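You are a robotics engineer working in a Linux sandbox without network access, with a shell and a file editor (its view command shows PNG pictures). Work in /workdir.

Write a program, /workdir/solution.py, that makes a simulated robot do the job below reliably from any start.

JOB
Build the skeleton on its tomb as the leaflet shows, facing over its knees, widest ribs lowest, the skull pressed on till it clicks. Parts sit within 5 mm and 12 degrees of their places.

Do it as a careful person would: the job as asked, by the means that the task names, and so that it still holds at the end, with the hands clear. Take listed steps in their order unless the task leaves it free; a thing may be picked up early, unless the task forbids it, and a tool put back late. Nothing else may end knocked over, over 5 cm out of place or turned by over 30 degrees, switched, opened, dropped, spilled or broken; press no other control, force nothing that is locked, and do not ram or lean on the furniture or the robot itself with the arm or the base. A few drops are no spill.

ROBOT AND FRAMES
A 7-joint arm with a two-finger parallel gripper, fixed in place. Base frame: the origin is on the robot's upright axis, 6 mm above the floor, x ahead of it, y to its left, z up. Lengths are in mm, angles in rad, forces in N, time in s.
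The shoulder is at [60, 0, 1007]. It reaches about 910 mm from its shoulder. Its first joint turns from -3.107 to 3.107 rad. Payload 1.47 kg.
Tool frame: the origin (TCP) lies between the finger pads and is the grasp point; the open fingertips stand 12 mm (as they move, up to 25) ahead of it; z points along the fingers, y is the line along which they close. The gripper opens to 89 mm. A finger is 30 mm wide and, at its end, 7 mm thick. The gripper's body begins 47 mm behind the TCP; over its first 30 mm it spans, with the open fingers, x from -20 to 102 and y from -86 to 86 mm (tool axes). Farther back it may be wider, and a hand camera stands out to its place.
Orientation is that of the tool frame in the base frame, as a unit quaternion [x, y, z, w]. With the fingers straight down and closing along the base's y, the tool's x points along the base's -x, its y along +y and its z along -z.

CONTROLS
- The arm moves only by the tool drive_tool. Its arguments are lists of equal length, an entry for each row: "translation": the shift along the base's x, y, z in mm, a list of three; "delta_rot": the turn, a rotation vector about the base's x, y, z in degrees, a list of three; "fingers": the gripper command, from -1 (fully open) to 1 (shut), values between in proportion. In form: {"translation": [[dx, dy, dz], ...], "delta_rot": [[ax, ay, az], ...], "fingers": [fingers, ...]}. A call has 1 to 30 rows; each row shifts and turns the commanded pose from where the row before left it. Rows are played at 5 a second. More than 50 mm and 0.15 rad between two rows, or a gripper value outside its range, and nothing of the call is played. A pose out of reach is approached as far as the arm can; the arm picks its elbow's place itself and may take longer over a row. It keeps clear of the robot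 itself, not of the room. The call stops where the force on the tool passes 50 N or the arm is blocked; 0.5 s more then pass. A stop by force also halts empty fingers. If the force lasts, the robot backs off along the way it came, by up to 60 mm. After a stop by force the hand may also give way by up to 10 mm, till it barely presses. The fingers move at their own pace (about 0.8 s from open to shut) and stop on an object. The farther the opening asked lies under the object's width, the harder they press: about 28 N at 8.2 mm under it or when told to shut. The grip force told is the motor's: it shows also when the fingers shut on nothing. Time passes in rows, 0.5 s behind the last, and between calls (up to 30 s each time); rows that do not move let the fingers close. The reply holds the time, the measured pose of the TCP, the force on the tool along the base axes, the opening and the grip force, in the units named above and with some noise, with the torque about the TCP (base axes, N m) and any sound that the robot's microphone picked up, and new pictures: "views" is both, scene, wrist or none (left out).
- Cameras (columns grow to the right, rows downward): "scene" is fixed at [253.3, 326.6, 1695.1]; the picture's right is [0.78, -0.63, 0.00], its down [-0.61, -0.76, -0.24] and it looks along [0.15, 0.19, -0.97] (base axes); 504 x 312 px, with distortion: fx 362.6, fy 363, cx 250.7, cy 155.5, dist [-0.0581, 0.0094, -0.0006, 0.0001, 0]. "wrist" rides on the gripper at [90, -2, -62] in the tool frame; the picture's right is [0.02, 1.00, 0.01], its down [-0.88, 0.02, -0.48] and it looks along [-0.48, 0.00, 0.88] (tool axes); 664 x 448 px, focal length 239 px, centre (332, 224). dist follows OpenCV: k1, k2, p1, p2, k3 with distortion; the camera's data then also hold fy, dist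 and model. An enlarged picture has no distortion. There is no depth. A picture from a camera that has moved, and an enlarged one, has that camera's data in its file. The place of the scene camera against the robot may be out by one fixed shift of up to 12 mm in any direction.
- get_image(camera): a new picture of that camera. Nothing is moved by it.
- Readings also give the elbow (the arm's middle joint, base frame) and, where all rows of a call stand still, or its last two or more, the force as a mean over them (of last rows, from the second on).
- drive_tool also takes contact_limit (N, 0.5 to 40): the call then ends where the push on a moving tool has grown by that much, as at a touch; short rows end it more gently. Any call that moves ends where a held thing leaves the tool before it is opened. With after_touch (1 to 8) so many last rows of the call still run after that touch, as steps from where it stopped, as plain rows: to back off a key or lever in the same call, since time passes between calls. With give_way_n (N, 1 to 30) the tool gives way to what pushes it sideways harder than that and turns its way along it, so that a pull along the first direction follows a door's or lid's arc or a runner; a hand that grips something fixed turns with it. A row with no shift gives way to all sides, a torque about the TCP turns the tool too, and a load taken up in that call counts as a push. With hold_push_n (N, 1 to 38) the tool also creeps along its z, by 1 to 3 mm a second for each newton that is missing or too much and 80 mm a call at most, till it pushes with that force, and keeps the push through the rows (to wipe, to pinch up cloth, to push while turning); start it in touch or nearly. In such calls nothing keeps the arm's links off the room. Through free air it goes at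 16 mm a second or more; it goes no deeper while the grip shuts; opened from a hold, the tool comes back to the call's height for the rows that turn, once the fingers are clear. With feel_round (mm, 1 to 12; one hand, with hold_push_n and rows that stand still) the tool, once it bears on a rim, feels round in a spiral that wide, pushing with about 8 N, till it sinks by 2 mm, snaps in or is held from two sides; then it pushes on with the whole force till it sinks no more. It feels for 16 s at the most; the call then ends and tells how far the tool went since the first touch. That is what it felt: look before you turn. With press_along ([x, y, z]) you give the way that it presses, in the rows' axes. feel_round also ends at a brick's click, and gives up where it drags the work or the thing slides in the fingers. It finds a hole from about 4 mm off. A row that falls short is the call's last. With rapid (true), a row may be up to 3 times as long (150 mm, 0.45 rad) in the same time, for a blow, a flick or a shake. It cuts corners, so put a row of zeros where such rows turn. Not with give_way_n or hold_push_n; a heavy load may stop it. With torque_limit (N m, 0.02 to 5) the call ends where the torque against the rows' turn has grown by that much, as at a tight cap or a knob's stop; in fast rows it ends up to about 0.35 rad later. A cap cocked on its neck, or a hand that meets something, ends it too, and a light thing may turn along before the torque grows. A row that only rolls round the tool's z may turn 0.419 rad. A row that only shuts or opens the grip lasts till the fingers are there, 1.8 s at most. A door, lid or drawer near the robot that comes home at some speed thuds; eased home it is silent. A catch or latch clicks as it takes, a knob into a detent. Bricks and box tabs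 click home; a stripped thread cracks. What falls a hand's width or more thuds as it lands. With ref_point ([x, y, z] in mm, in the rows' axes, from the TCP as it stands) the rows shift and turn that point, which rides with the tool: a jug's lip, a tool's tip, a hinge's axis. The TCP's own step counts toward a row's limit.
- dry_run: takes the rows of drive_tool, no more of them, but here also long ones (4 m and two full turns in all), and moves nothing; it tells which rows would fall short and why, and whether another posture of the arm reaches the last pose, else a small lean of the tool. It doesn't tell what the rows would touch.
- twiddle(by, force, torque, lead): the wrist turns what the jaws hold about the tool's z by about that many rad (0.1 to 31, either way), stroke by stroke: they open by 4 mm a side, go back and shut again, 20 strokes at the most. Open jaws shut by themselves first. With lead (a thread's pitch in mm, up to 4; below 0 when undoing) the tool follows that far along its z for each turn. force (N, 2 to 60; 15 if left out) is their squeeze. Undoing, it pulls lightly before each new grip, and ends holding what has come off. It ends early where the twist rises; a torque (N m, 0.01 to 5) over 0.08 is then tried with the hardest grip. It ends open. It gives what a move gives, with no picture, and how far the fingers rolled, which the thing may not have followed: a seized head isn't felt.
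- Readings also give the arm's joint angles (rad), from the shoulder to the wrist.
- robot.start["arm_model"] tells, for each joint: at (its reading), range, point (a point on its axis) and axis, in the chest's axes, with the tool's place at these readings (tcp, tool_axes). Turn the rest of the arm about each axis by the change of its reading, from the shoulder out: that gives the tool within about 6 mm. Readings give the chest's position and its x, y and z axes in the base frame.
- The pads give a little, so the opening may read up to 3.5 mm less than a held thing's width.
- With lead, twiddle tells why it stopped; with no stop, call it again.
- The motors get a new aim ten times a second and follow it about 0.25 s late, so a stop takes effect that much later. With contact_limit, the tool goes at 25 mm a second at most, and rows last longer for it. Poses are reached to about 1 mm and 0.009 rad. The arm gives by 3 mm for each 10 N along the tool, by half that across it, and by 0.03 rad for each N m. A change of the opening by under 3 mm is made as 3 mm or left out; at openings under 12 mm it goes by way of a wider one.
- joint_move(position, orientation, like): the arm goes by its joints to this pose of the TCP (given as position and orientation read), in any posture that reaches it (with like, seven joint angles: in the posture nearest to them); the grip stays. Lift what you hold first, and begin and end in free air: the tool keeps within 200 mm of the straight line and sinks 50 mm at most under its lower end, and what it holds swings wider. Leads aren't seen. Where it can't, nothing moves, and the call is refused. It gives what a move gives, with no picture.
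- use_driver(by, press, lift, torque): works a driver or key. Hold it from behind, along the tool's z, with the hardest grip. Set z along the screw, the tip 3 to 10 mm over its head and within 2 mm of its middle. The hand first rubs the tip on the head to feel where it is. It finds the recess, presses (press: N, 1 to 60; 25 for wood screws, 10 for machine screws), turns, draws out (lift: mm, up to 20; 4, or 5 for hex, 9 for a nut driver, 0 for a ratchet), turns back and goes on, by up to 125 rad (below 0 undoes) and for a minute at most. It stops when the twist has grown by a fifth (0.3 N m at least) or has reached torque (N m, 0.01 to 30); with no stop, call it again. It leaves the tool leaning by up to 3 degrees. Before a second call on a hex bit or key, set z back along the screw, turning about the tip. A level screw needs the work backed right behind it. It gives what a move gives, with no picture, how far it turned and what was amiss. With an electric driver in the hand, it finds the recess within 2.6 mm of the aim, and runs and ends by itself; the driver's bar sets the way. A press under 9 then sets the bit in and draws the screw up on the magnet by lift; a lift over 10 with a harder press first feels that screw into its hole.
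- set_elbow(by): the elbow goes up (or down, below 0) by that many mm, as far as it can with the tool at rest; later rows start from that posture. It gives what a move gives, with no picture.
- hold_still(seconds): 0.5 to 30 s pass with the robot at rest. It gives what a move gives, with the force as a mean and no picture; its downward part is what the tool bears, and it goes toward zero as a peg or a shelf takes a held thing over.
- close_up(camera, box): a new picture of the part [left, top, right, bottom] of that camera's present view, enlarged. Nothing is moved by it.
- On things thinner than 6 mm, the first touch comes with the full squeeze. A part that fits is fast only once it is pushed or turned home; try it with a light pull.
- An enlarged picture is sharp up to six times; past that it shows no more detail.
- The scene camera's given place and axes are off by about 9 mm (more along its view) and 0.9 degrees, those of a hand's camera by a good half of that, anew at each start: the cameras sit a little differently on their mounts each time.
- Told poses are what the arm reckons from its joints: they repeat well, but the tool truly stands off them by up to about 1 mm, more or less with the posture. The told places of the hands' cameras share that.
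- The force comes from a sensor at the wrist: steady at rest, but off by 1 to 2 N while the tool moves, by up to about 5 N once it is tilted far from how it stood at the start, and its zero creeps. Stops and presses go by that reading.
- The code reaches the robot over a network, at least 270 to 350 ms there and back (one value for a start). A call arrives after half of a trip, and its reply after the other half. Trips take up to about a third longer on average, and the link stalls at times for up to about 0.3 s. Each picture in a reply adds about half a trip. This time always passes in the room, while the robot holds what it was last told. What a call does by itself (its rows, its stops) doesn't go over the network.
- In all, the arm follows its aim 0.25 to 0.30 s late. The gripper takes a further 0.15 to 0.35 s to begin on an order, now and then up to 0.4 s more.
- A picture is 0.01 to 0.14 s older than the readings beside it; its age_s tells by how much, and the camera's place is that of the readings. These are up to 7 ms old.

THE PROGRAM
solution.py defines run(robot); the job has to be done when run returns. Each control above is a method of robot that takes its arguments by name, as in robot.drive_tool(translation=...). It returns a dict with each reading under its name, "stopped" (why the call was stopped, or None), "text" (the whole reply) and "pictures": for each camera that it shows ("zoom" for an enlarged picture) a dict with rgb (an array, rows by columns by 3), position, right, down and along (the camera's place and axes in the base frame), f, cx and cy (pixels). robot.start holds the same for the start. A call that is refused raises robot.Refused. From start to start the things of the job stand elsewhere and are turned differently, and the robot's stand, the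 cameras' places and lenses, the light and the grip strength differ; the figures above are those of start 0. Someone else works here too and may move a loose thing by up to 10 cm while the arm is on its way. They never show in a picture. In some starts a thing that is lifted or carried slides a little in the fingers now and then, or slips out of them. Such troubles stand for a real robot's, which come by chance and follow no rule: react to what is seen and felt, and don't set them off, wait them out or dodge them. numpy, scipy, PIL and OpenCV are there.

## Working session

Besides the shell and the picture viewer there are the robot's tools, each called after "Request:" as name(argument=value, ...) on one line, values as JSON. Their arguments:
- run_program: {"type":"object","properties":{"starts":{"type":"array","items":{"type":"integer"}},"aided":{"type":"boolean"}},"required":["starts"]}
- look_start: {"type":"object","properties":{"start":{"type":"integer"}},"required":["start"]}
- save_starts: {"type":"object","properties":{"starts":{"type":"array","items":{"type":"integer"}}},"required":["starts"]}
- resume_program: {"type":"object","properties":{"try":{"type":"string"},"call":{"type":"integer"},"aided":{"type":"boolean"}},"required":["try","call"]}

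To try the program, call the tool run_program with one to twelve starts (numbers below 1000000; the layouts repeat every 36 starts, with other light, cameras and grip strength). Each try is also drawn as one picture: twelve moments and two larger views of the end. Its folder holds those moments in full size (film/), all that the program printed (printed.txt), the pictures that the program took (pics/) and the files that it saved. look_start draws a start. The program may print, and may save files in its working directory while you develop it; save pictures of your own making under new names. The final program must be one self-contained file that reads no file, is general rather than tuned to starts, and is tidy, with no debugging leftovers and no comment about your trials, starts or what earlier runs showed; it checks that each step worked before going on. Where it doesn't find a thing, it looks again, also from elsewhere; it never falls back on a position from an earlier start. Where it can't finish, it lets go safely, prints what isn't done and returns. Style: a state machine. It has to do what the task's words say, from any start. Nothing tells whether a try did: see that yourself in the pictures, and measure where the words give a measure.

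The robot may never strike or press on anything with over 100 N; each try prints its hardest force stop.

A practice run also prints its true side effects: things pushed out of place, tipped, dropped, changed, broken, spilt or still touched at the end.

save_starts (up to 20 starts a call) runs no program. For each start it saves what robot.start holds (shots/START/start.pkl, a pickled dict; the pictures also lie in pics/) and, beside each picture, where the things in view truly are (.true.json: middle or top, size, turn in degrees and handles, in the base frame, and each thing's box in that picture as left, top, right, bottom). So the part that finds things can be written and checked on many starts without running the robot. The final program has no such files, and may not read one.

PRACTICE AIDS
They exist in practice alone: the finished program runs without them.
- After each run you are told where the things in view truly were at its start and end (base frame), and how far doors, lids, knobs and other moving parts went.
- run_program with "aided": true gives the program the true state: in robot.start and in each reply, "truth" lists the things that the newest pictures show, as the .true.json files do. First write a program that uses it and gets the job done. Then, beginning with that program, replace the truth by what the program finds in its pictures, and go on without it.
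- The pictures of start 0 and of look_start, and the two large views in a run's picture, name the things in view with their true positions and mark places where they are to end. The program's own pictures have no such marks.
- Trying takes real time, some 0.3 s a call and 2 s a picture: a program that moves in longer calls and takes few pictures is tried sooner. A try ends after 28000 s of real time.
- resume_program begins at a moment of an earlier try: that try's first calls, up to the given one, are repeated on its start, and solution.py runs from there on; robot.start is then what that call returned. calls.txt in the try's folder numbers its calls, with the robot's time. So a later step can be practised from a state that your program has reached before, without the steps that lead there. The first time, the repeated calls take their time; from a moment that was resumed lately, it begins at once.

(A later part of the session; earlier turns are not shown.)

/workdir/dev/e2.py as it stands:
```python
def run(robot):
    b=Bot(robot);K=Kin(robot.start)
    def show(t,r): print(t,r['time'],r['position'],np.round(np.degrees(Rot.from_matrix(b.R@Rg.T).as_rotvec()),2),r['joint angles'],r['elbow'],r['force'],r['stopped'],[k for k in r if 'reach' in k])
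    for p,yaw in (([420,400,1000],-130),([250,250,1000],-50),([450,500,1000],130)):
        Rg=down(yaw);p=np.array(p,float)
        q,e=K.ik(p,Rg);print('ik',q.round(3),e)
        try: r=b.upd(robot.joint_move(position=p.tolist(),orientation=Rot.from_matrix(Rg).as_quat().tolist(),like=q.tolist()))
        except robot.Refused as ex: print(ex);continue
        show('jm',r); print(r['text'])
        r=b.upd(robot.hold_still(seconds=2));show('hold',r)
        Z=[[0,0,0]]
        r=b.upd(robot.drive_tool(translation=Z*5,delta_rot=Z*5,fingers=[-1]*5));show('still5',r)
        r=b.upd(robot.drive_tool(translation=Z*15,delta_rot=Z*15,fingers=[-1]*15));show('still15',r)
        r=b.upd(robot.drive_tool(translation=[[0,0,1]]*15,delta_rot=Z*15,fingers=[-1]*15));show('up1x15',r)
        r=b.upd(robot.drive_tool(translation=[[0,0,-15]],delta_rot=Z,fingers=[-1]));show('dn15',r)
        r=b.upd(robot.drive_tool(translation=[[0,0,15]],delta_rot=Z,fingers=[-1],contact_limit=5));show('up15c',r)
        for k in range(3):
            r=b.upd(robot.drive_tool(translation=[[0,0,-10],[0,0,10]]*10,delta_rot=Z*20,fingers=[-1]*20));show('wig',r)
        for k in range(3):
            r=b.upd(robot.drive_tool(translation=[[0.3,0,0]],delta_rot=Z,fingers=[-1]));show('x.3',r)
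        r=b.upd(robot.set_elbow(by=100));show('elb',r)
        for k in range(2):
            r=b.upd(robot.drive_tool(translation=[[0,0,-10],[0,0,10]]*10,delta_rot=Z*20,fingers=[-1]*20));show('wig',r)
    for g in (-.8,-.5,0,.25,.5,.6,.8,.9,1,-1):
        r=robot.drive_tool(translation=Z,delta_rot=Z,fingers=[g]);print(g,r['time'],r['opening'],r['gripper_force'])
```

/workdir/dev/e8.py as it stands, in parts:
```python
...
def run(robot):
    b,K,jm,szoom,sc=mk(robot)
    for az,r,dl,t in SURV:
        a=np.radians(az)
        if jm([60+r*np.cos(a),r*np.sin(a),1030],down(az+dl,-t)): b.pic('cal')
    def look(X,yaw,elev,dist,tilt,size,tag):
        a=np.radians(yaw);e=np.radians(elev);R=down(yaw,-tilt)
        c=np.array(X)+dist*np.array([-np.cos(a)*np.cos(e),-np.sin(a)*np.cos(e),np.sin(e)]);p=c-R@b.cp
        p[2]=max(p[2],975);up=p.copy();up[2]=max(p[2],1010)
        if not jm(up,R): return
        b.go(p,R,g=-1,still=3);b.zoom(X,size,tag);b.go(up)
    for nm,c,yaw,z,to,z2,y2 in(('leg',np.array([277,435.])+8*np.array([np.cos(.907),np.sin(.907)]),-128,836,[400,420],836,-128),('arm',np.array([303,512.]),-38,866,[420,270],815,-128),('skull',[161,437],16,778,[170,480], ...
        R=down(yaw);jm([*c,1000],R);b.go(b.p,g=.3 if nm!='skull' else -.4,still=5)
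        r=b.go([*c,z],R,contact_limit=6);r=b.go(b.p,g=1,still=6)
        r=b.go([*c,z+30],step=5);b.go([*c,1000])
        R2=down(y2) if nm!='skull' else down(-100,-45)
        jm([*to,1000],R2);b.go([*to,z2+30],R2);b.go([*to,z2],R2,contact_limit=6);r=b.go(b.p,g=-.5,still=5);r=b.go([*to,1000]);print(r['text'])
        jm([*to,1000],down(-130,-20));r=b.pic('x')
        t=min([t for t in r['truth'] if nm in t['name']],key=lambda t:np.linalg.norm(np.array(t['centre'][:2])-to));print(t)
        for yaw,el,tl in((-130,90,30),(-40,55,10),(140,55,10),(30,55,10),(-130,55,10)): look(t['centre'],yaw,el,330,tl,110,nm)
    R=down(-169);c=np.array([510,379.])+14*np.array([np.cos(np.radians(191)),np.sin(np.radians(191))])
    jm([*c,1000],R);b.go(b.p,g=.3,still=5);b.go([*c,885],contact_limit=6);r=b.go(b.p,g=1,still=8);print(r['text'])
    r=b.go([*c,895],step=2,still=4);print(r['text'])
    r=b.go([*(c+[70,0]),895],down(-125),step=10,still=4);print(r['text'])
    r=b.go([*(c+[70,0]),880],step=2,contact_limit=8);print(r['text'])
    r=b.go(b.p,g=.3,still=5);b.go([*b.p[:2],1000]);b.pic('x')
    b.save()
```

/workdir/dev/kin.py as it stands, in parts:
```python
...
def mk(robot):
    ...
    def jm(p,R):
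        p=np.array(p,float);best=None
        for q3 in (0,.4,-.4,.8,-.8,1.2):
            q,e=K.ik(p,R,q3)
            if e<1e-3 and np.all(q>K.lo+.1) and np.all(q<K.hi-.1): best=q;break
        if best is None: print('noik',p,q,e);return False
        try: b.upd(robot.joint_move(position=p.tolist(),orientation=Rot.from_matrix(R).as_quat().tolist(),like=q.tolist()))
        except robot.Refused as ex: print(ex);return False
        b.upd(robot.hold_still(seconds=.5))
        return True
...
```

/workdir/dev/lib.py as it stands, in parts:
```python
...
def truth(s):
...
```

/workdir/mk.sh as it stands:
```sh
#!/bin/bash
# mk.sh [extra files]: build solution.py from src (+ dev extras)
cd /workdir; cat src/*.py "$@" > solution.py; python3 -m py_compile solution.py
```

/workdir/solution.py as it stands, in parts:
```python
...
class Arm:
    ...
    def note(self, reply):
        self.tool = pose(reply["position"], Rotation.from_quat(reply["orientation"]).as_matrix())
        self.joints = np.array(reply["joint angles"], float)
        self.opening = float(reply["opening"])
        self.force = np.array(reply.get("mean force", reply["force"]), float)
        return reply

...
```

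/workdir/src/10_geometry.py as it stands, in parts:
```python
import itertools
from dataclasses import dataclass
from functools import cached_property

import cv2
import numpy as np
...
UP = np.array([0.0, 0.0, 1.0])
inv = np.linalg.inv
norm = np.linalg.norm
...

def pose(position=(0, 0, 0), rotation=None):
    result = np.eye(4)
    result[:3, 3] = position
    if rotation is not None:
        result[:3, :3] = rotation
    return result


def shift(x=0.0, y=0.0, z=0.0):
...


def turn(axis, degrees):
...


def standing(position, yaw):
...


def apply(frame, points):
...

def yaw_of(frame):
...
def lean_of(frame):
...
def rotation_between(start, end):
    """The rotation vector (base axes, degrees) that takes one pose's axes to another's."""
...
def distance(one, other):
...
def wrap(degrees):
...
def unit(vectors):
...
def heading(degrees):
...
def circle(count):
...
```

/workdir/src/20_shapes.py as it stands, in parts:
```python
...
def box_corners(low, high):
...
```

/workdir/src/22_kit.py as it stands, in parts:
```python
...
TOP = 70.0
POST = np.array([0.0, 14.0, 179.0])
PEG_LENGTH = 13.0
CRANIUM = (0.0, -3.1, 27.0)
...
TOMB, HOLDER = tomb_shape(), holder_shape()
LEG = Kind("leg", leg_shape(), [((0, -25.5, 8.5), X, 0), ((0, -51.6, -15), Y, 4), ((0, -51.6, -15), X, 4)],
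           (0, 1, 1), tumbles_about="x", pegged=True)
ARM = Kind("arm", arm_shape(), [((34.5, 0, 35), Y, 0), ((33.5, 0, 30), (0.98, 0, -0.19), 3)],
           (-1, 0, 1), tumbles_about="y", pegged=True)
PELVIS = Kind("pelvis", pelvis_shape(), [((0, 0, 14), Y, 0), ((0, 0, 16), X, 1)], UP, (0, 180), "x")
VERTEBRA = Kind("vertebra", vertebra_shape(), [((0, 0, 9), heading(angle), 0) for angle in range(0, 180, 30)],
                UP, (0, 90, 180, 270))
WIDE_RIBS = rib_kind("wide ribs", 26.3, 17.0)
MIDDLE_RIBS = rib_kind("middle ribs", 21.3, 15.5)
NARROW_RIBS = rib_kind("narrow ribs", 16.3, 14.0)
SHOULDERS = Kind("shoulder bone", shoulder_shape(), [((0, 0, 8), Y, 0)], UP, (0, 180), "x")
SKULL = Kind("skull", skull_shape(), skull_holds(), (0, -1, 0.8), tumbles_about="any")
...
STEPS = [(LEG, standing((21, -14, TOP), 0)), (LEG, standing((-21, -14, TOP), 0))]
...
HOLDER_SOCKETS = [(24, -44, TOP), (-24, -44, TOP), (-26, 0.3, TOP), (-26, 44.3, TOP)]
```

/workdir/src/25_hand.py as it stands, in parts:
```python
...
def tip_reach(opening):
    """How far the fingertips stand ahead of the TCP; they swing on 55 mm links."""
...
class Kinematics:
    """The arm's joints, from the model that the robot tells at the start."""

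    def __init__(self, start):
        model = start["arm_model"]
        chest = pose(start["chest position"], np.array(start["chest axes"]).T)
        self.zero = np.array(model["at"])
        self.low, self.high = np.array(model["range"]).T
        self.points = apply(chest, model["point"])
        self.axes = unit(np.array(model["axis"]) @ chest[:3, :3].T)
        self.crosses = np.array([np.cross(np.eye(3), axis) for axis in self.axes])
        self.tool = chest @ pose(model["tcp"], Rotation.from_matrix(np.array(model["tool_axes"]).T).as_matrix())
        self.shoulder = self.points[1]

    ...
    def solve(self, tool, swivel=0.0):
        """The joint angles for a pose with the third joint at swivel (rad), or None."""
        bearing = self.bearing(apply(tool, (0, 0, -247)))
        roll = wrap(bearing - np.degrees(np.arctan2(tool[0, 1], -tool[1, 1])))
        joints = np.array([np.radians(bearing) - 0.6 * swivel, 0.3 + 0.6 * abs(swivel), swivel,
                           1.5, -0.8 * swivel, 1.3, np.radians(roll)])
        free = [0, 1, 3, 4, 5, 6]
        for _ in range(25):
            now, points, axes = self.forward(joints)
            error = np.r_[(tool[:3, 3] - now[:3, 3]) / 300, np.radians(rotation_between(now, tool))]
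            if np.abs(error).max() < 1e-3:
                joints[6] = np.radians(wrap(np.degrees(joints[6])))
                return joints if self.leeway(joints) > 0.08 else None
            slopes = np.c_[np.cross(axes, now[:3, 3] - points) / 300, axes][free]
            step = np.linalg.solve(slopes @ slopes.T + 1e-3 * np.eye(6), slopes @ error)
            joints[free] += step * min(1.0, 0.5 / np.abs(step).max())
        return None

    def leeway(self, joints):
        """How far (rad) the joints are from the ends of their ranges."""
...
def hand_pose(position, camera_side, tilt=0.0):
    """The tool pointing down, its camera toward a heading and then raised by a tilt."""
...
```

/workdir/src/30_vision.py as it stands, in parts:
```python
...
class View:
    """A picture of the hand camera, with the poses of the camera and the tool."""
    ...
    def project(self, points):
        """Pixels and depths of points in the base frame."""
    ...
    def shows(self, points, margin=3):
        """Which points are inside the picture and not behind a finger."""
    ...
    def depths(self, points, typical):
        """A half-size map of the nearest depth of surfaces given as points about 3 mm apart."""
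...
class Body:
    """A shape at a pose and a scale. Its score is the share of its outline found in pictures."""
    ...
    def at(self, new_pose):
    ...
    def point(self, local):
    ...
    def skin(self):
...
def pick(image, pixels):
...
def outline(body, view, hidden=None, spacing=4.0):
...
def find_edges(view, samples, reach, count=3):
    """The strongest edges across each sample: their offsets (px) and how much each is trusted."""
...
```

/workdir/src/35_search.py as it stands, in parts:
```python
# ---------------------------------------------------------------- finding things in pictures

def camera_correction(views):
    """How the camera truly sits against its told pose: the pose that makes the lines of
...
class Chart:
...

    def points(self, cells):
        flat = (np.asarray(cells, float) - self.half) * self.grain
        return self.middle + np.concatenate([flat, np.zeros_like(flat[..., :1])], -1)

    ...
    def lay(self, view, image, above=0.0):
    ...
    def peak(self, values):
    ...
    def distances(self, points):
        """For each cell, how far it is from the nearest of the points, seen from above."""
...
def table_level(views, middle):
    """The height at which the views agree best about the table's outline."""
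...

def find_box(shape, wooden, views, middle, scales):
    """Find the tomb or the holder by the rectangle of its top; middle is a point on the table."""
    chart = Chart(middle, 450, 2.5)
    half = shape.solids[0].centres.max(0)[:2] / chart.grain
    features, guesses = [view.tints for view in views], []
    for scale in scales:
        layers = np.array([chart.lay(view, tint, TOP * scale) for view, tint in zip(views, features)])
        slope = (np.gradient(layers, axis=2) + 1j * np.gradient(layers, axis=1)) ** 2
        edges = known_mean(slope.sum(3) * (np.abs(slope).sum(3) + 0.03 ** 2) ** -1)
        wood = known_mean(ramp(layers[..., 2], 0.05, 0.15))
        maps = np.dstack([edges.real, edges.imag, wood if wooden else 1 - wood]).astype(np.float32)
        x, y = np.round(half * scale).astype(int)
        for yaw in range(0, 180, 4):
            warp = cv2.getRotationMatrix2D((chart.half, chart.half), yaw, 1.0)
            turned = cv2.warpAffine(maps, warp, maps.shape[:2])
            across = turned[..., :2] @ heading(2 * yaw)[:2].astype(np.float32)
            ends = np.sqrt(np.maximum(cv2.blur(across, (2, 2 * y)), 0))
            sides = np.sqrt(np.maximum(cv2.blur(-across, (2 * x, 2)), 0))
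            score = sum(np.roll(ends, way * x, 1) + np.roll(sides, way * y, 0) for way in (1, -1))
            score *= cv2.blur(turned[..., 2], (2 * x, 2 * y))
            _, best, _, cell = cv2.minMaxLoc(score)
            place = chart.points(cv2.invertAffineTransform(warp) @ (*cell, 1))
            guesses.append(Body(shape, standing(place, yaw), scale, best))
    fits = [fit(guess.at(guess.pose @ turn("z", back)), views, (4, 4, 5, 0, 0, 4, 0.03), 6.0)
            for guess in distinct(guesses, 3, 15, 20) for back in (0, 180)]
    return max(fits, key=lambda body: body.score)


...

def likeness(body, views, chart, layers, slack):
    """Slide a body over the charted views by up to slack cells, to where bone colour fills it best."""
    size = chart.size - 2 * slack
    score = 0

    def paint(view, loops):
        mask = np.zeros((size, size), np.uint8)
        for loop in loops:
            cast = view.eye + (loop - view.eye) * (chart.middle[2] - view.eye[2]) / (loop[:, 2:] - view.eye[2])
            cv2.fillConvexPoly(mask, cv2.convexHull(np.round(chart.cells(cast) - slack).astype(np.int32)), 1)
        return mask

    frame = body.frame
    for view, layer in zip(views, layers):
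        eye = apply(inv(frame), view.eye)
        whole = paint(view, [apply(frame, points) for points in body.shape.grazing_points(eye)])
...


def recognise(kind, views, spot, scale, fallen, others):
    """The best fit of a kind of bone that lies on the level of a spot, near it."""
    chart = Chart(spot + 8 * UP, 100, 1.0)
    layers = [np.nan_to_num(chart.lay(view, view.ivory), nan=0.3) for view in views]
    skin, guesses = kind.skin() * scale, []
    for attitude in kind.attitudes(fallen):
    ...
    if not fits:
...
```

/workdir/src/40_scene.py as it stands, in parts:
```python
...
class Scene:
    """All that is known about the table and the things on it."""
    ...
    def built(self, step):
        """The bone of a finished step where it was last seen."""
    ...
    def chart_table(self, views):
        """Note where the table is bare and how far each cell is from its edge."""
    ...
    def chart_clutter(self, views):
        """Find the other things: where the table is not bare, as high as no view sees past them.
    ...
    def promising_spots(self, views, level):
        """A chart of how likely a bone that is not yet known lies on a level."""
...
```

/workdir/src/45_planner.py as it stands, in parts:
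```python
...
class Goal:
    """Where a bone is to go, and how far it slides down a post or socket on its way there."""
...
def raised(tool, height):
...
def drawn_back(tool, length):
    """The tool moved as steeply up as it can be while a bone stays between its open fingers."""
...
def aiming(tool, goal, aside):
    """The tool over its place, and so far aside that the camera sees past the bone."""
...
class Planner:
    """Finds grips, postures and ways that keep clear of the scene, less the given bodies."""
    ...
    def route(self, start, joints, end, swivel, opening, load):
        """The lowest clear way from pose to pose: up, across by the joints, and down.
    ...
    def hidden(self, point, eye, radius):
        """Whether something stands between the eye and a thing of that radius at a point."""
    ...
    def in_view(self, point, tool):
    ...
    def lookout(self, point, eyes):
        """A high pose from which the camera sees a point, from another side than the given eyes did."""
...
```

```bash
cd /workdir && python3 - <<'E'
s=open('src/25_hand.py').read()
s=s.replace("return joints if self.leeway(joints) > 0.08 else None","return joints if self.leeway(joints) > 0.08 and joints[3] > self.STRETCHED else None")
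s=s.replace('''tells at the start."""

''','''tells at the start."""

    STRETCHED = 0.62

''')
open('src/25_hand.py','w').write(s)

s=open('src/35_search.py').read()
s=s.replace('''    layers = [np.nan_to_num(chart.lay(view, view.ivory), nan=0.3) for view in views]
''','''    layers = []
    for view in views:
        pixels, depth = view.project(chart.grid.reshape(-1, 3))
        taken = pick(view.depths(others, np.median(depth)), pixels / 2) < depth + 3
        layers.append(np.nan_to_num(chart.lay(view, view.ivory), nan=0.3))
        layers[-1].flat[taken] = 0.3
''')
s=s.replace('''def likeness(''','''def coverage(body, views):
    """The share of a body's image that has the colour of bone."""
    points = body.skin()[::3]
    shares = np.concatenate([pick(view.ivory, view.project(points[view.shows(points)])[0]) for view in views])
    return np.nansum(shares) / max(np.isfinite(shares).sum(), 1)


def likeness(''')
open('src/35_search.py','w').write(s)

s=open('src/40_scene.py').read()
s=s.replace('''    def points(self''','''    def missing(self):
        """The kinds of the bones that are still needed and not found."""
        needed = Counter(kind for step, (kind, _) in enumerate(STEPS) if step not in self.placed)
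        return list(needed - Counter(bone.shape for bone in self.loose))

    def points(self''')
open('src/40_scene.py','w').write(s)
s=open('src/10_geometry.py').read()
s=s.replace("import itertools\nfrom dataclasses import dataclass\n","import itertools\nfrom collections import Counter\nfrom dataclasses import dataclass, replace\nfrom enum import Enum, auto\n")
open('src/10_geometry.py','w').write(s)
E
cat > src/50_arm.py <<'E'
# ---------------------------------------------------------------- the robot's controls

class Setback(Exception):
    """A step did not work out."""


def camera_pose(picture):
    axes = np.array([picture["right"], picture["down"], picture["along"]], float).T
    return pose(picture["position"], Rotation.from_matrix(axes).as_matrix())


class Arm:
    """Moves the tool through the scene and takes pictures with the hand camera."""

    WIDEST = 88.9

    def __init__(self, robot, scene):
        self.robot, self.scene = robot, scene
        self.model = Kinematics(robot.start)
        self.fingers = -1.0
        self.held = None  # the bone in the fingers, in the tool's frame
        self.clicked = False
        self.note(robot.start)
        self.aim = self.tool
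        self.lens = robot.start["pictures"]["wrist"]
        self.mount = inv(self.tool) @ camera_pose(self.lens)
        self.correction = np.eye(4)

    def note(self, reply):
        self.tool = pose(reply["position"], Rotation.from_quat(reply["orientation"]).as_matrix())
        self.joints = np.array(reply["joint angles"], float)
        self.opening = float(reply["opening"])
        self.force = np.array(reply.get("mean force", reply["force"]), float)
        self.clicked |= "click" in reply.get("text", "")
        return reply

    def drive(self, *targets, stride=40.0, still=2, **options):
        """Move straight from pose to pose, stride mm in a row. Tells whether it got there."""
        rows, start = [], self.aim
        for target in targets:
            way, twist = target[:3, 3] - self.aim[:3, 3], rotation_between(self.aim, target)
            count = int(np.ceil(max(norm(way) / stride, norm(twist) / 8.0, 1e-3)))
            rows += [np.r_[way, twist] / count] * count
            self.aim = target
        rows = np.array(rows + [np.zeros(6)] * still)
        for batch in np.array_split(rows, -(-len(rows) // 30)):
            reply = self.note(self.robot.drive_tool(
                translation=batch[:, :3].tolist(), delta_rot=batch[:, 3:].tolist(),
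                fingers=[self.fingers] * len(batch), **options))
            if reply["stopped"] or any("out of reach" in key for key in reply):
                if "row's line" in (reply["stopped"] or "") and len(targets) == 1:
                    along = unit(self.aim[:3, 3] - start[:3, 3])
                    self.aim = pose(along * (along @ (self.tool - self.aim)[:3, 3])) @ self.aim
                else:
                    self.aim = self.tool
                return False
        return True

    def set_opening(self, opening):
        """Ask for an opening; the fingers go there during the next rows."""
        self.fingers = float(np.clip(1 - 2 * opening / self.WIDEST, -1, 1))

    def move_fingers(self, opening):
        self.set_opening(opening)
        self.drive(still=6)

    def travel(self, target, swivel=0.0):
        """Go to a pose by a way that is clear, arriving with the given swivel of the elbow."""
        load = self.held.skin()[::3] if self.held else ()
        opening = max(self.opening, (1 - self.fingers) * self.WIDEST / 2)
        tools, joints = Planner(self, self.scene).route(self.aim, self.joints, target, swivel, opening, load)
        if abs(swivel - self.joints[2]) > 0.25:
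            if not self.drive(tools[0]):
                raise Setback("the arm was stopped on its way")
            self.note(self.robot.joint_move(
                position=tools[-1][:3, 3].tolist(), like=joints[-1].tolist(),
                orientation=Rotation.from_matrix(tools[-1][:3, :3]).as_quat().tolist()))
            self.aim, tools = self.tool, tools[-1:]
        if not self.drive(*tools, target, stride=30.0 if self.held else 40.0, still=3):
            raise Setback("the arm was stopped on its way")

    def view(self, picture):
        """A picture taken at rest; it tells the tool's pose more finely than the readings do."""
        told = camera_pose(picture)
        self.aim = self.tool = told @ inv(self.mount)
        return View(picture, told @ self.correction, self.tool, self.opening)

    def calibrate(self, pictures, tools):
        mount = np.mean([inv(tool) @ camera_pose(picture) for picture, tool in zip(pictures, tools)], 0)
        self.mount = pose(mount[:3, 3], Rotation.from_matrix(mount[:3, :3]).as_matrix())
        self.correction = camera_correction([self.view(picture) for picture in pictures])

    def look(self, points, margin=10.0):
        """An enlarged picture of the part of the view that holds the points, and a margin in mm."""
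        local = apply(inv(self.tool @ self.mount @ self.correction), points)
        depth = np.maximum(local[:, 2:], 20.0)
        size = np.array(self.lens["rgb"].shape[1::-1], float)
        low = np.maximum(self.lens["f"] * ((local[:, :2] - margin) / depth).min(0) + size / 2, 0)
        high = np.minimum(self.lens["f"] * ((local[:, :2] + margin) / depth).max(0) + size / 2, size)
        half = size / 2 * np.clip(((high - low) / size).max(), 1 / 6, 1)
        middle = np.clip((low + high) / 2, half, size - half)
        reply = self.robot.close_up(camera="wrist", box=np.r_[middle - half, middle + half].tolist())
        return self.view(reply["pictures"]["zoom"])


E
cat > src/60_survey.py <<'E'
# ---------------------------------------------------------------- looking round

FOUND = 0.5  # the least score of a thing that counts as seen


class Surveyor:
    """Looks the table over with the hand camera and brings the scene up to date."""

    # Bearing from the table's middle, distance from the shoulder, twist and tilt of the hand.
    ROUND = ((0, 560, 0, 30), (-23, 540, 0, 30), (-15, 400, -80, 10), (3, 420, -120, 0),
             (2, 400, 0, 30), (25, 560, 0, 30), (21, 420, 90, 10), (0, 520, 110, 20))

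    def __init__(self, arm, scene):
        self.arm, self.scene = arm, scene
        self.rounds = 0

    def survey(self):
        scene = self.scene
        views = self.look_round()
        if scene.tomb is None:
            scene.middle[2] = table_level(views, scene.middle)
        scene.loose = [bone for bone in scene.loose if coverage(bone, views) > 0.5]
        self.find_tomb(views)
        self.find_holder(views)
        scene.chart_table(views)
        for level in (scene.table, scene.table + TOP * scene.scale)[:self.rounds]:
            self.find_bones(views, level, fallen=self.rounds > 1)
        scene.chart_clutter(views)

    def look_round(self):
        """Wide views from all round; each round takes them from somewhat other places."""
        arm, shoulder = self.arm, self.arm.model.shoulder
        middle = arm.model.bearing(self.scene.middle) + (0, 6, -6, 14, -14)[self.rounds % 5]
        arm.set_opening(arm.WIDEST)
        if not self.rounds:
            arm.drive(raised(arm.tool, max(shoulder[2] + 50 - arm.tool[2, 3], 0)))
        pictures, tools = [], []
        for bearing, reach, twist, tilt in self.ROUND:
            arm.travel(hand_pose(shoulder + reach * heading(middle + bearing) + 35 * UP, middle + bearing + twist, tilt))
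            pictures.append(arm.robot.get_image(camera="wrist")["pictures"]["wrist"])
            tools.append(arm.tool)
        if not self.rounds:
            arm.calibrate(pictures, tools)
        self.rounds += 1
        return [arm.view(picture) for picture in pictures]

    def observe(self, points, count, views=(), without=()):
        """Add enlarged views of some points, each from another side, till there are so many."""
        arm, views, middle = self.arm, list(views), (points.min(0) + points.max(0)) / 2
        planner = Planner(arm, self.scene, *without)
        while len(views) < count:
            eye = apply(arm.tool, arm.mount[:3, 3])
            if (views or unit(eye - middle)[2] < 0.88 or eye[2] < middle[2] + 250
                    or not planner.in_view(middle, arm.tool) or planner.hidden(middle, eye, 30)):
                arm.set_opening(arm.WIDEST)
                arm.travel(planner.lookout(middle, [view.eye for view in views]))
            views.append(arm.look(points))
        return views

    def find_tomb(self, views):
        scene, known = self.scene, self.scene.tomb
        tomb = find_box(TOMB, False, views, scene.middle, [known.scale] if known else np.arange(0.88, 1.13, 0.04))
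        if scene.placed and abs(wrap(yaw_of(tomb.pose) - yaw_of(known.pose))) > 90:
            tomb.pose = tomb.pose @ turn("z", 180)
        if known:
            tomb.pose[2, 3], tomb.scale = scene.table, known.scale
        scene.tomb = tomb
        close = self.observe(tomb.skin(), 1 if known else 3, without=(tomb, *scene.placed))
        spread = (3, 3, 0, 0, 0, 2, 0) if known else (3, 3, 3, 0, 0, 2, 0.02)
        scene.tomb = fit(tomb, close, spread, 3.0, scene.points(tomb, clutter=False))
        if scene.tomb.score < FOUND:
            scene.tomb = known
            raise Setback("the tomb is not found")
        scene.middle[2] = scene.tomb.position[2]

    def find_holder(self, views):
        scene = self.scene
        holder = scene.holder = find_box(HOLDER, True, views, scene.middle, [scene.scale])
        holder.pose[2, 3], holder.scale = scene.table, scene.scale
        if not {LEG, ARM} & set(scene.missing()):
            return
        close = self.observe(holder.point(box_corners((-50, -100, 0), (50, 100, 120))), 2, without=(holder,))
        for back, socket_ in itertools.product((0, 180), HOLDER_SOCKETS):
            mouth = holder.pose @ turn("z", back) @ pose(np.array(socket_) * scene.scale)
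            guesses = [Body(kind, mouth @ turn("z", yaw), scene.scale)
                       for kind in scene.missing() if kind.pegged for yaw in range(0, 360, 90)]
            if guesses and all(distance(mouth, bone.pose) > 15 for bone in scene.loose):
                limb = max(guesses, key=lambda guess: coverage(guess, close))
                limb = fit(limb, close, (1.5, 1.5, 0.7, 4, 4, 4, 0), 5.0, scene.points(clutter=False))
                if limb.score > FOUND and coverage(limb, close) > 0.6:
                    scene.loose.append(limb)

    def find_bones(self, views, level, fallen):
        scene = self.scene
        chart, promise = scene.promising_spots(views, level)
        for _ in range(18):
            if not scene.missing() or promise.max() < 0.1:
                return
            spot = chart.peak(promise)
            bone = self.identify(spot, fallen)
            if bone.score > FOUND:
                scene.loose.append(bone)
                promise[chart.distances(bone.skin()) < 14] = 0
            else:
                promise[chart.distances([spot]) < 30] = 0

    def identify(self, spot, fallen):
        """The missing bone that is most like what lies at a spot."""
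        scene = self.scene
        others = scene.points(clutter=False)
        room = spot + np.c_[circle(8) * (70 if fallen else 45), np.full(8, 15)]

        def best(kinds, views):
            bones = [recognise(kind, views, spot, scene.scale, tipped, others)
                     for kind in kinds for tipped in {False, fallen}]
            return max(bones, key=lambda bone: bone.score - 0.15 * (bone.shape is VERTEBRA)
                       - 0.06 * (lean_of(bone.pose) > 0.01))

        views = self.observe(room, 3 if fallen else 1)
        bone = best(scene.missing(), views)
        if len(views) == 1 and 0.4 < bone.score < (1.01 if bone.shape is SKULL else 0.7):
            bone = best(scene.missing(), self.observe(room, 3, views))
        return bone


E
cat > src/70_builder.py <<'E'
# ---------------------------------------------------------------- the state machine

class State(Enum):
    SURVEY = auto()
    CHOOSE = auto()
    APPROACH = auto()
    GRIP = auto()
    CARRY = auto()
    INSERT = auto()
    RELEASE = auto()
    PRESS = auto()
    INSPECT = auto()
    RECOVER = auto()
    GIVE_UP = auto()
    DONE = auto()


class Builder:
    """Each state has a method of its name, which does its work, checks it and gives the next state."""

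    def __init__(self, robot):
        overhead = camera_pose(robot.start["pictures"]["scene"])
        level = robot.start["chest position"][2] - 270.0
        self.scene = Scene(apply(overhead, (0, 0, (level - overhead[2, 3]) / overhead[2, 2])))
        self.arm = Arm(robot, self.scene)
        self.surveyor = Surveyor(self.arm, self.scene)
        self.plan = None
        self.failed_grips = []
        self.setbacks = Counter()
        self.tries = 0

    @property
    def step(self):
        """The first step that is not done."""
        return next(step for step in itertools.count() if step not in self.scene.placed)

    def run(self):
        state = State.SURVEY
        while state is not State.DONE:
            try:
                state = getattr(self, state.name.lower())()
            except (Setback, self.arm.robot.Refused) as setback:
                print(f"{state.name}: {setback}")
                self.setbacks[self.step] += 1
                state = State.DONE if state is State.GIVE_UP else State.RECOVER

    def goals(self):
        place = self.scene.place(self.step)
        slide = PEG_LENGTH * place.scale if place.shape.pegged else self.scene.tomb.point(POST)[2] - place.position[2]
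        return [Goal(place.pose @ turn("z", yaw), slide) for yaw in place.shape.symmetries]

    def survey(self):
        self.surveyor.survey()
        return State.CHOOSE

    def choose(self):
        if self.step == len(STEPS):
            return State.INSPECT
        kind = STEPS[self.step][0]
        bones = [bone for bone in self.scene.loose if bone.shape is kind]
        if not bones:
            raise Setback(f"no {kind.name} found")
        plans = [Planner(self.arm, self.scene, bone).plan(bone, self.goals(), self.failed_grips) for bone in bones]
        self.plan = min(filter(None, plans), key=lambda plan: plan.cost, default=None)
        if self.plan is None:
            raise Setback(f"no way to take the {kind.name} to its place")
        return State.APPROACH

    def approach(self):
        arm, plan, bone = self.arm, self.plan, self.plan.bone
        arm.set_opening(plan.grip.opening)
        arm.travel(drawn_back(bone.pose @ plan.grip.tool, HOVER), plan.pick_swivel)
        lean = 3 if lean_of(bone.pose) > 0.01 else 0
        seen = fit(bone, [arm.look(bone.skin(), 15)], (4, 4, 0.4, lean, lean, 8, 0), 4.0,
                   self.scene.points(bone, clutter=False))
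        if seen.score < FOUND:
            self.scene.loose.remove(bone)
            raise Setback(f"the {bone.shape.name} is no longer where it was")
        moved = distance(seen.pose, bone.pose) > 3 or norm(rotation_between(seen.pose, bone.pose)) > 5
        bone.pose = seen.pose
        return State.CHOOSE if moved else State.GRIP

    def grip(self):
        arm, grip, bone = self.arm, self.plan.grip, self.plan.bone
        tool = bone.pose @ grip.tool
        self.scene.loose.remove(bone)
        self.failed_grips.append(grip)
        arm.drive(drawn_back(tool, HOVER - 10), still=0)
        if not arm.drive(tool, stride=5, contact_limit=5):
            if distance(arm.tool, tool) > 2.5:
                raise Setback(f"the fingers met something on their way to the {bone.shape.name}")
            arm.drive(raised(arm.aim, 0.8))
        arm.move_fingers(0)
        if not -4.5 < arm.opening - grip.width < 2.5:
            raise Setback(f"the fingers did not close on the {bone.shape.name}")
        arm.held = bone.at(inv(arm.aim) @ bone.pose)
        arm.drive(raised(arm.aim, 20), stride=5, still=0)
        self.check_hold()
        self.tries = 0
        return State.CARRY

    def check_hold(self):
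        if self.arm.opening < 3:
            self.arm.held = None
            raise Setback(f"the {self.plan.bone.shape.name} is no longer in the fingers")

    def carry(self):
        arm, plan = self.arm, self.plan
        arm.travel(aiming(plan.goal.pose @ inv(arm.held.pose), plan.goal, plan.aside), plan.place_swivel)
        self.check_hold()
        return State.INSERT

    def measure_hold(self, view):
        """See how the bone sits in the fingers."""
        expected = self.arm.held.at(view.tool @ self.arm.held.pose)
        about = dict(axes=view.tool[:3, :3], pivot=apply(view.tool, self.plan.grip.middle))
        seen = fit(expected, [view], (3, 1, 3, 3, 10, 5, 0), 5.0, **about)
        firm = fit(expected, [view], (0.4, 1, 0.4, 2, 2, 4, 0), 2.0, **about)
        if firm.score > seen.score - 0.05:
            seen = firm
        if seen.score < 0.4:
            raise Setback(f"the {seen.shape.name} is not seen well in the fingers")
        self.arm.held = seen.at(inv(view.tool) @ seen.pose)
        return seen

    def measure_place(self, views, held):
        """See where the tomb, and for an arm the shoulder bone, is now. Gives the goal."""
        scene = self.scene
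        tomb = fit(scene.tomb, views, (3, 3, 0.2, 0, 0, 2, 0), 3.0, np.r_[scene.points(scene.tomb, clutter=False), held.skin()])
        if tomb.score < 0.4:
            raise Setback("the tomb is no longer where it was")
        scene.tomb.pose = tomb.pose
        goal = min(self.goals(), key=lambda goal: norm(rotation_between(goal.pose, held.pose)))
        if held.shape is ARM:
            step = [kind for kind, _ in STEPS].index(SHOULDERS)
            seen = fit(scene.built(step), views, (0.5, 0.5, 0.2, 0.5, 1, 4, 0), 3.0,
                       np.r_[scene.points(step, clutter=False), held.skin()])
            scene.placed[step] = inv(tomb.pose) @ seen.pose
            goal.pose = seen.pose @ inv(scene.place(step).pose) @ goal.pose
        return goal

    def insert(self):
        arm, plan = self.arm, self.plan
        mouth = plan.goal.pose[:3, 3] + (0 if arm.held.shape.pegged else plan.goal.slide) * UP
        close = arm.look(np.r_[apply(arm.tool, arm.held.skin()), [mouth]], 6)
        held = self.measure_hold(close)
        goal = plan.goal = self.measure_place([close, arm.look(self.scene.tomb.skin())], held)
        seat = goal.pose @ inv(arm.held.pose)
        arm.drive(raised(seat, goal.slide + AIM_HEIGHT), raised(seat, goal.slide + 3), stride=10, still=3)
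        arm.aim[:3, 3] = arm.tool[:3, 3]
        arm.drive(raised(seat, goal.slide + 2))
        arm.clicked = False
        if arm.drive(raised(seat, goal.slide - 7), stride=1.5, still=0, contact_limit=7):
            arm.drive(raised(seat, -0.3), stride=4, contact_limit=8)
        self.check_hold()
        if arm.tool[2, 3] < seat[2, 3] + 4:
            return State.RELEASE
        self.tries += 1
        arm.drive(raised(seat, goal.slide + AIM_HEIGHT), aiming(seat, goal, plan.aside), stride=6, still=3)
        if self.tries > 3:
            raise Setback(f"the {held.shape.name} does not go home")
        return State.INSERT

    def release(self):
        arm, scene, step = self.arm, self.scene, self.step
        arm.move_fingers(self.plan.grip.opening - 4)
        arm.held = None
        arm.drive(raised(arm.aim, max(self.plan.goal.slide + AIM_HEIGHT, HOVER)), stride=10, still=3)
        place = scene.place(step)
        seen = fit(place, [arm.look(place.skin())], (1, 1, 1, 2, 2, 5, 0), 4.0, scene.points(clutter=False))
        if seen.score < 0.35:
            raise Setback(f"the {place.shape.name} is not seen in its place")
        scene.placed[step] = inv(scene.tomb.pose) @ seen.pose
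        self.failed_grips = []
        return State.PRESS if place.shape is SKULL and not arm.clicked else State.CHOOSE

    def press(self):
        arm, scene = self.arm, self.scene
        crown = scene.place(self.step - 1).point(np.add(CRANIUM, (0, 0, 19)))
        tool = hand_pose(crown + tip_reach(0) * UP, arm.model.bearing(crown))
        arm.set_opening(0)
        arm.travel(raised(tool, 25))
        arm.drive(raised(tool, 8), stride=5, contact_limit=5)
        arm.drive(raised(tool, -14), stride=1, contact_limit=40)
        arm.drive(raised(tool, HOVER), stride=10)
        return State.CHOOSE

    def inspect(self):
        self.surveyor.observe(self.scene.tomb.skin(), 1)
        return State.DONE

    def recover(self):
        return State.GIVE_UP

    def give_up(self):
        return State.DONE


def run(robot):
    Builder(robot).run()
E
cat > dev/dbg.py <<'E'


# ======== debug hooks
import pickle as _pk, time as _tm
np.set_printoptions(precision=1,suppress=True,linewidth=200)
_LOG=open('log.txt','w');_N=[0];_T=[0.];_S=[''];_C=[0]
def _p(*a): print(*a,file=_LOG,flush=True)
def _draw(view,b,others):
    im=view.rgb[:,:,::-1].copy()
    s=outline(b,view,None if others is None else view.depths(others,norm(b.position-view.eye)))
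    if len(s.pixels):
        o,t=find_edges(view,s,6);ok=(t*(np.abs(o)<(0.7+0.2*view.f/s.depth)[:,None])).max(1)
        for p,g in zip(s.pixels,ok): cv2.circle(im,tuple(np.round(p*8).astype(int)),7,(0,200,0) if g>.5 else (0,0,255),-1,cv2.LINE_AA,3)
    return im
_fit=fit
def fit(body,views,spread,reach,others=None,axes=np.eye(3),pivot=None):
    import sys
    r=_fit(body,views,spread,reach,others,axes,pivot);who=sys._getframe(1).f_code.co_name
    if who not in('recognise','find_box'):
        nm=getattr(body.shape,'name','tomb');_N[0]+=1
        _p(f'   fit#{_N[0]} {who} {nm} {r.score:.2f} d',np.round((r.position-body.position)@axes,2),'r',rotation_between(body.pose,r.pose)@axes,f's {r.scale:.4f}' if spread[6] else '')
        cv2.imwrite(f'f{_N[0]:03d}.jpg',np.hstack([cv2.resize(_draw(v,r,others),(664,448)) for v in views[:3]]))
    return r
_idf=Surveyor.identify
def _identify(self,spot,fallen):
    b=_idf(self,spot,fallen);_p('   spot',spot,b.shape.name,f'{b.score:.2f}',b.position,f'yaw {yaw_of(b.pose):.0f} lean {lean_of(b.pose):.0f}');return b
Surveyor.identify=_identify
def _wrap(name):
    f=getattr(Builder,name)
    def g(self):
        _p(f'[{_T[0]:.0f}s c{_C[0]}] {name.upper()} step {self.step}');t=_tm.process_time()
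        try: r=f(self)
        except Exception as e: _p('  !!',repr(e));raise
        finally:
            if _tm.process_time()-t>4: _p(f'   cpu {_tm.process_time()-t:.1f}')
        if name=='choose' and r is State.APPROACH:
            p=self.plan;_p(f'   plan {p.bone.shape.name} w {p.grip.width:.1f} mid',p.grip.middle,f'lean {lean_of(p.bone.pose@p.grip.tool@DOWN):.0f}/{lean_of(p.goal.pose@p.grip.tool@DOWN):.0f} sw {p.pick_swivel}/{p.place_swivel} aside {p.aside} cost {p.cost:.2f} x',p.grip.tool[:3,0])
        return r
    setattr(Builder,name,g)
for _s in State:
    if _s is not State.DONE: _wrap(_s.name.lower())
_drv=Arm.drive
def _drive(self,*t,**k):
    ok=_drv(self,*t,**k)
    if not ok or not t or any(o in k for o in('contact_limit','hold_push_n')):
        _p('   drive',ok,'err',(self.tool-(t[-1] if t else self.aim))[:3,3],'F',self.force,f'op {self.opening}')
    return ok
Arm.drive=_drive
class _Spy:
    def __init__(s,r): s._r=r;s.start=r.start;s.Refused=r.Refused
    def __getattr__(s,n):
        f=getattr(s._r,n)
        def g(**k):
            r=f(**k);_C[0]+=1;_T[0]=r.get('time',_T[0])
            if r['stopped'] and "row's line" not in r['stopped']: _p('   STOP',r['stopped'])
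            for key in r:
                if key not in('stopped','text','time','position','orientation','force','mean force','wrist_torque','opening','gripper_force','joint angles','elbow','chest position','chest axes','pictures','truth','taken') and 'joints allow' not in key and 'of its own' not in key: _p(f'   KEY c{_C[0]}',key,':',r[key])
            return r
        return g
_run=run
def run(robot):
    try: _run(_Spy(robot))
    finally: _p(f'END {_T[0]:.0f}s calls {_C[0]} cpu {_tm.process_time():.0f}')
E
./mk.sh dev/dbg.py
cat > dev/p1.py <<'E'
# offline planning on the true layouts
from lib import *
N={'pelvis':PELVIS,'vertebra':VERTEBRA,'wide rib ring':WIDE_RIBS,'middle rib ring':MIDDLE_RIBS,'narrow rib ring':NARROW_RIBS,'shoulder bone':SHOULDERS,'skull':SKULL}
class R: Refused=KeyError
def make(s):
    r=R();r.start=pickle.load(open(f'/workdir/shots/{s}/start.pkl','rb'));B=Builder(r);S=B.scene;TT=truth(s);T={t['name']:t for t in TT}
    if 'stone tomb' not in T: return None
    t=T['stone tomb'];z=t['foot_top_z'][0];k=t['size'][2]/179;S.middle[2]=z
    S.tomb=Body(TOMB,standing([*t['centre'][:2],z],t['yaw']),k)
    def body(kind,t,zz):
        sk=kind.skin()*k;c=(sk.min(0)+sk.max(0))/2*[1,1,0]
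        return Body(kind,standing([*t['centre'][:2],zz],t['yaw'])@pose(-c),k)
    S.loose=[body(N[t['name']],t,z) for t in TT if t['name'] in N]
    legs=[body(LEG,t,z+70*k) for t in TT if t['name']=='skeleton leg']
    if len(legs)<2: return None
    P=legs[0].pose.copy();P[:3,3]=(legs[0].position+legs[1].position)/2
    S.holder=Body(HOLDER,P@shift(0,44*k-2,-70*k),k)
    S.loose+=[Body(kd,S.holder.pose@pose(np.array(p)*k)@(turn('x',3.3) if kd is LEG else turn('y',3.3)),k) for kd,p in zip((LEG,LEG,ARM,ARM),HOLDER_SOCKETS)]
    return B
if __name__=='__main__':
  for s in map(int,sys.argv[1:]):
    B=make(s)
    if not B: print(s,'incomplete');continue
    S=B.scene;out=[];t0=time.time()
    for st in range(12):
        try:
            B.choose();p=B.plan;S.loose.remove(p.bone)
            out.append(f'{lean_of(p.goal.pose@p.grip.tool@DOWN):.0f}/{tip_reach(p.grip.width)-p.grip.middle[2]:.0f}/{p.cost:.1f}'+('s' if p.pick_swivel or p.place_swivel else ''))
        except Setback as e: out.append('NOWAY' if 'way' in str(e) else '-')
        S.placed[st]=inv(S.tomb.pose)@S.place(st).pose
    print(s,*out,f'{time.time()-t0:.0f}s',flush=True)
E
cd dev; export OMP_NUM_THREADS=1 OPENBLAS_NUM_THREADS=1; (python3 p1.py $(seq 0 11) > ../tmp/a.txt & python3 p1.py $(seq 12 23) > ../tmp/b.txt; wait); cat ../tmp/a.txt ../tmp/b.txt
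```

```text
0 0/6/1.1 0/6/1.1 40/10/1.8 40/4/2.6 40/4/2.6 10/6/2.1 0/7/1.9 0/7/1.9 10/4/2.5 10/14/0.6 0/14/0.8 10/14/0.5 10s
1 0/6/1.5 10/7/1.1 40/10/1.9 40/6/2.2 NOWAY 20/6/2.0 10/6/1.8 10/6/2.1 0/7/2.5 10/14/1.7s 0/10/0.8 10/14/0.5 11s
2 10/4/3.2s 10/4/4.2s 40/10/1.8 40/4/2.6 30/6/2.7 30/6/2.3 10/7/1.9 10/7/1.9 NOWAY 0/14/0.4 0/10/0.7 0/14/0.4 22s
3 0/6/1.1 0/6/1.1 40/7/1.9 40/4/2.6 30/4/2.7 20/6/1.9 0/7/1.9 0/7/1.9 10/6/2.1 0/14/0.4 0/10/0.6 0/14/0.4 11s
4 0/6/1.1 0/6/1.1 30/6/2.1 40/4/2.6 60/4/4.4 30/6/2.3 10/6/1.8 10/6/1.8 0/7/1.9 0/14/0.4 0/10/0.8 NOWAY 41s
5 0/6/1.2 0/6/1.1 40/10/2.7s 40/4/2.6 30/4/2.8 20/6/2.4 0/7/1.9 0/7/1.9 10/6/2.1 0/14/0.4 0/10/0.6 0/14/0.4 18s
6 0/6/1.4 0/6/1.3 NOWAY 40/4/2.6 30/6/2.8 20/6/1.9 10/6/1.8 10/6/1.8 0/7/1.9 10/14/0.5 0/10/0.8 0/14/0.4 20s
7 0/6/1.5 10/7/1.1 30/6/2.1 40/6/2.2 NOWAY 30/6/2.9s 10/6/1.8 10/6/1.8 0/7/1.9 0/7/1.7 0/10/0.8 0/14/0.4 15s
8 0/6/1.3 0/6/1.1 40/10/1.8 40/4/2.6 30/4/2.4 20/6/1.9 0/7/1.9 0/7/1.9 0/6/2.1 20/14/0.8 0/14/0.8 0/14/1.3s 12s
9 0/6/1.1 0/6/1.1 40/10/3.0 NOWAY 30/4/2.4 0/7/2.2 0/7/1.9 0/7/1.9 0/6/2.1 0/14/0.4 0/14/0.7 0/14/0.4 20s
10 10/7/1.2 0/6/2.3 40/10/1.9 40/6/2.2 40/6/2.2 20/6/2.1 10/6/1.8 10/6/2.1 0/7/1.9 10/14/0.5 0/10/0.8 0/14/1.3s 8s
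11 0/6/1.2 0/6/1.1 40/10/1.8 40/4/2.6 30/6/2.8 20/6/1.9 10/6/2.8 10/6/1.8 10/4/3.0s 10/14/1.3s 0/10/0.8 0/14/0.4 11s
12 0/6/1.1 0/6/1.1 40/10/1.8 NOWAY 30/4/2.4 0/7/2.2 0/7/1.9 0/7/1.9 0/6/2.1 10/14/0.5 0/14/0.7 0/14/0.4 18s
13 0/6/1.1 0/6/1.1 40/10/1.8 40/4/2.6 30/4/2.4 10/6/2.0 0/7/1.9 0/7/1.9 0/6/2.3 0/14/0.4 20/14/1.5s 0/14/0.4 15s
14 0/6/1.2 0/6/1.4 30/6/3.0 40/6/2.2 40/6/2.2 30/6/2.4 10/6/1.8 10/6/1.8 0/7/1.9 0/14/0.4 0/10/0.8 0/14/1.3s 9s
15 0/6/1.1 0/6/1.1 40/10/2.7s 40/4/2.6 30/4/2.4 20/6/1.9 0/7/1.9 0/7/1.9 0/6/2.1 0/14/0.4 0/14/0.8 0/14/0.4 13s
16 0/6/1.7 10/7/1.0 40/10/1.8 40/4/2.6 30/6/2.7 10/6/2.5 10/7/1.9 20/4/3.0 0/7/1.9 0/14/0.4 10/10/0.8 0/14/0.4 15s
17 0/6/1.7s 0/6/1.8s 40/10/1.8 40/4/2.6 40/4/2.6 30/6/2.3 0/7/2.2 NOWAY 0/7/1.9 0/14/0.4 0/10/0.8 0/14/0.4 17s
18 0/4/2.0 10/7/1.0 60/4/5.0 40/4/2.6 40/4/2.6 10/4/2.5 10/6/1.8 10/6/1.8 0/7/1.9 10/7/2.1 0/10/0.8 0/14/0.4 16s
19 0/6/1.2 0/6/1.1 30/6/2.1 40/4/2.6 30/4/2.8 20/6/1.9 20/6/1.9 0/7/1.9 10/4/2.2 0/14/0.4 0/10/0.7 10/14/1.4s 13s
20 0/6/1.1 0/6/1.1 40/7/2.0 NOWAY 30/4/2.4 0/7/2.3 0/7/2.2 0/7/1.9 0/6/2.1 0/14/0.4 0/14/0.7 NOWAY 58s
21 0/6/1.1 0/6/1.1 40/10/1.8 40/4/2.6 40/4/2.6 20/6/1.9 0/7/1.9 0/7/1.9 10/6/2.1 20/14/0.8 0/10/0.7 0/14/1.0s 11s
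22 10/7/1.2 0/6/1.3 40/10/1.8 40/4/2.6 40/4/2.6 20/6/2.1 0/7/1.9 0/7/1.9 10/6/2.1 10/14/1.7s 0/10/0.7 0/14/0.4 13s
23 0/6/1.1 0/6/1.1 40/10/1.8 40/4/2.6 30/4/2.4 10/6/2.0 0/7/2.2 0/7/2.2 0/6/2.1 20/14/0.8 0/14/0.8 10/14/0.5 9s
```

Request:
run_program(starts=[0])

```text
start 0: the program ran to its end; ended at 325 s after 136 calls; force stops 0; side effects: none; picture: runs/015_start0/film.png
truly, at the start (base frame, mm): stone tomb middle [404.0, 500.0, 820.0], turned -55.0 degrees; pelvis middle [270.0, 467.0, 743.0], turned -118.0 degrees; vertebra middle [485.0, 615.0, 739.0], turned -90.0 degrees; vertebra middle [305.0, 521.0, 739.0], turned -53.0 degrees; wide rib ring middle [216.0, 669.0, 740.0], turned -150.0 degrees; middle rib ring middle [442.0, 313.0, 740.0], turned -125.0 degrees; narrow rib ring middle [564.0, 457.0, 740.0], turned 90.0 degrees; shoulder bone middle [506.0, 586.0, 740.0], turned 27.0 degrees; skeleton leg middle [248.0, 603.0, 777.0], turned -46.0 degrees; skeleton arm middle [315.0, 641.0, 826.0], turned -46.0 degrees; skeleton leg middle [280.0, 569.0, 777.0], turned -46.0 degrees; skeleton arm middle [346.0, 670.0, 826.0], turned -46.0 degrees; skull middle [337.0, 389.0, 756.0], turned 44.0 degrees
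truly, at the end (base frame, mm): stone tomb middle [405.0, 500.0, 820.0], turned -55.0 degrees; pelvis middle [416.0, 508.0, 811.0], turned -55.0 degrees; vertebra middle [485.0, 615.0, 739.0], turned -90.0 degrees; vertebra middle [254.0, 585.0, 739.0], turned -59.0 degrees; wide rib ring middle [216.0, 669.0, 740.0], turned -150.0 degrees; middle rib ring middle [442.0, 313.0, 740.0], turned -125.0 degrees; narrow rib ring middle [564.0, 457.0, 740.0], turned 90.0 degrees; shoulder bone middle [506.0, 586.0, 740.0], turned 27.0 degrees; skeleton leg middle [379.0, 457.0, 777.0], turned -55.0 degrees; skeleton arm middle [315.0, 640.0, 826.0], turned -45.0 degrees; skeleton leg middle [356.0, 490.0, 777.0], turned -55.0 degrees; skeleton arm middle [345.0, 670.0, 826.0], turned -45.0 degrees; skull middle [337.0, 389.0, 756.0], turned 44.0 degrees; limb holder middle [317.0, 637.0, 767.0], turned -45.0 degrees; pumpkin knob middle [188.0, 754.0, 748.0], turned 111.0 degrees; battery candle middle [126.0, 826.0, 769.0], turned 120.0 degrees
APPROACH: the vertebra is no longer where it was
```

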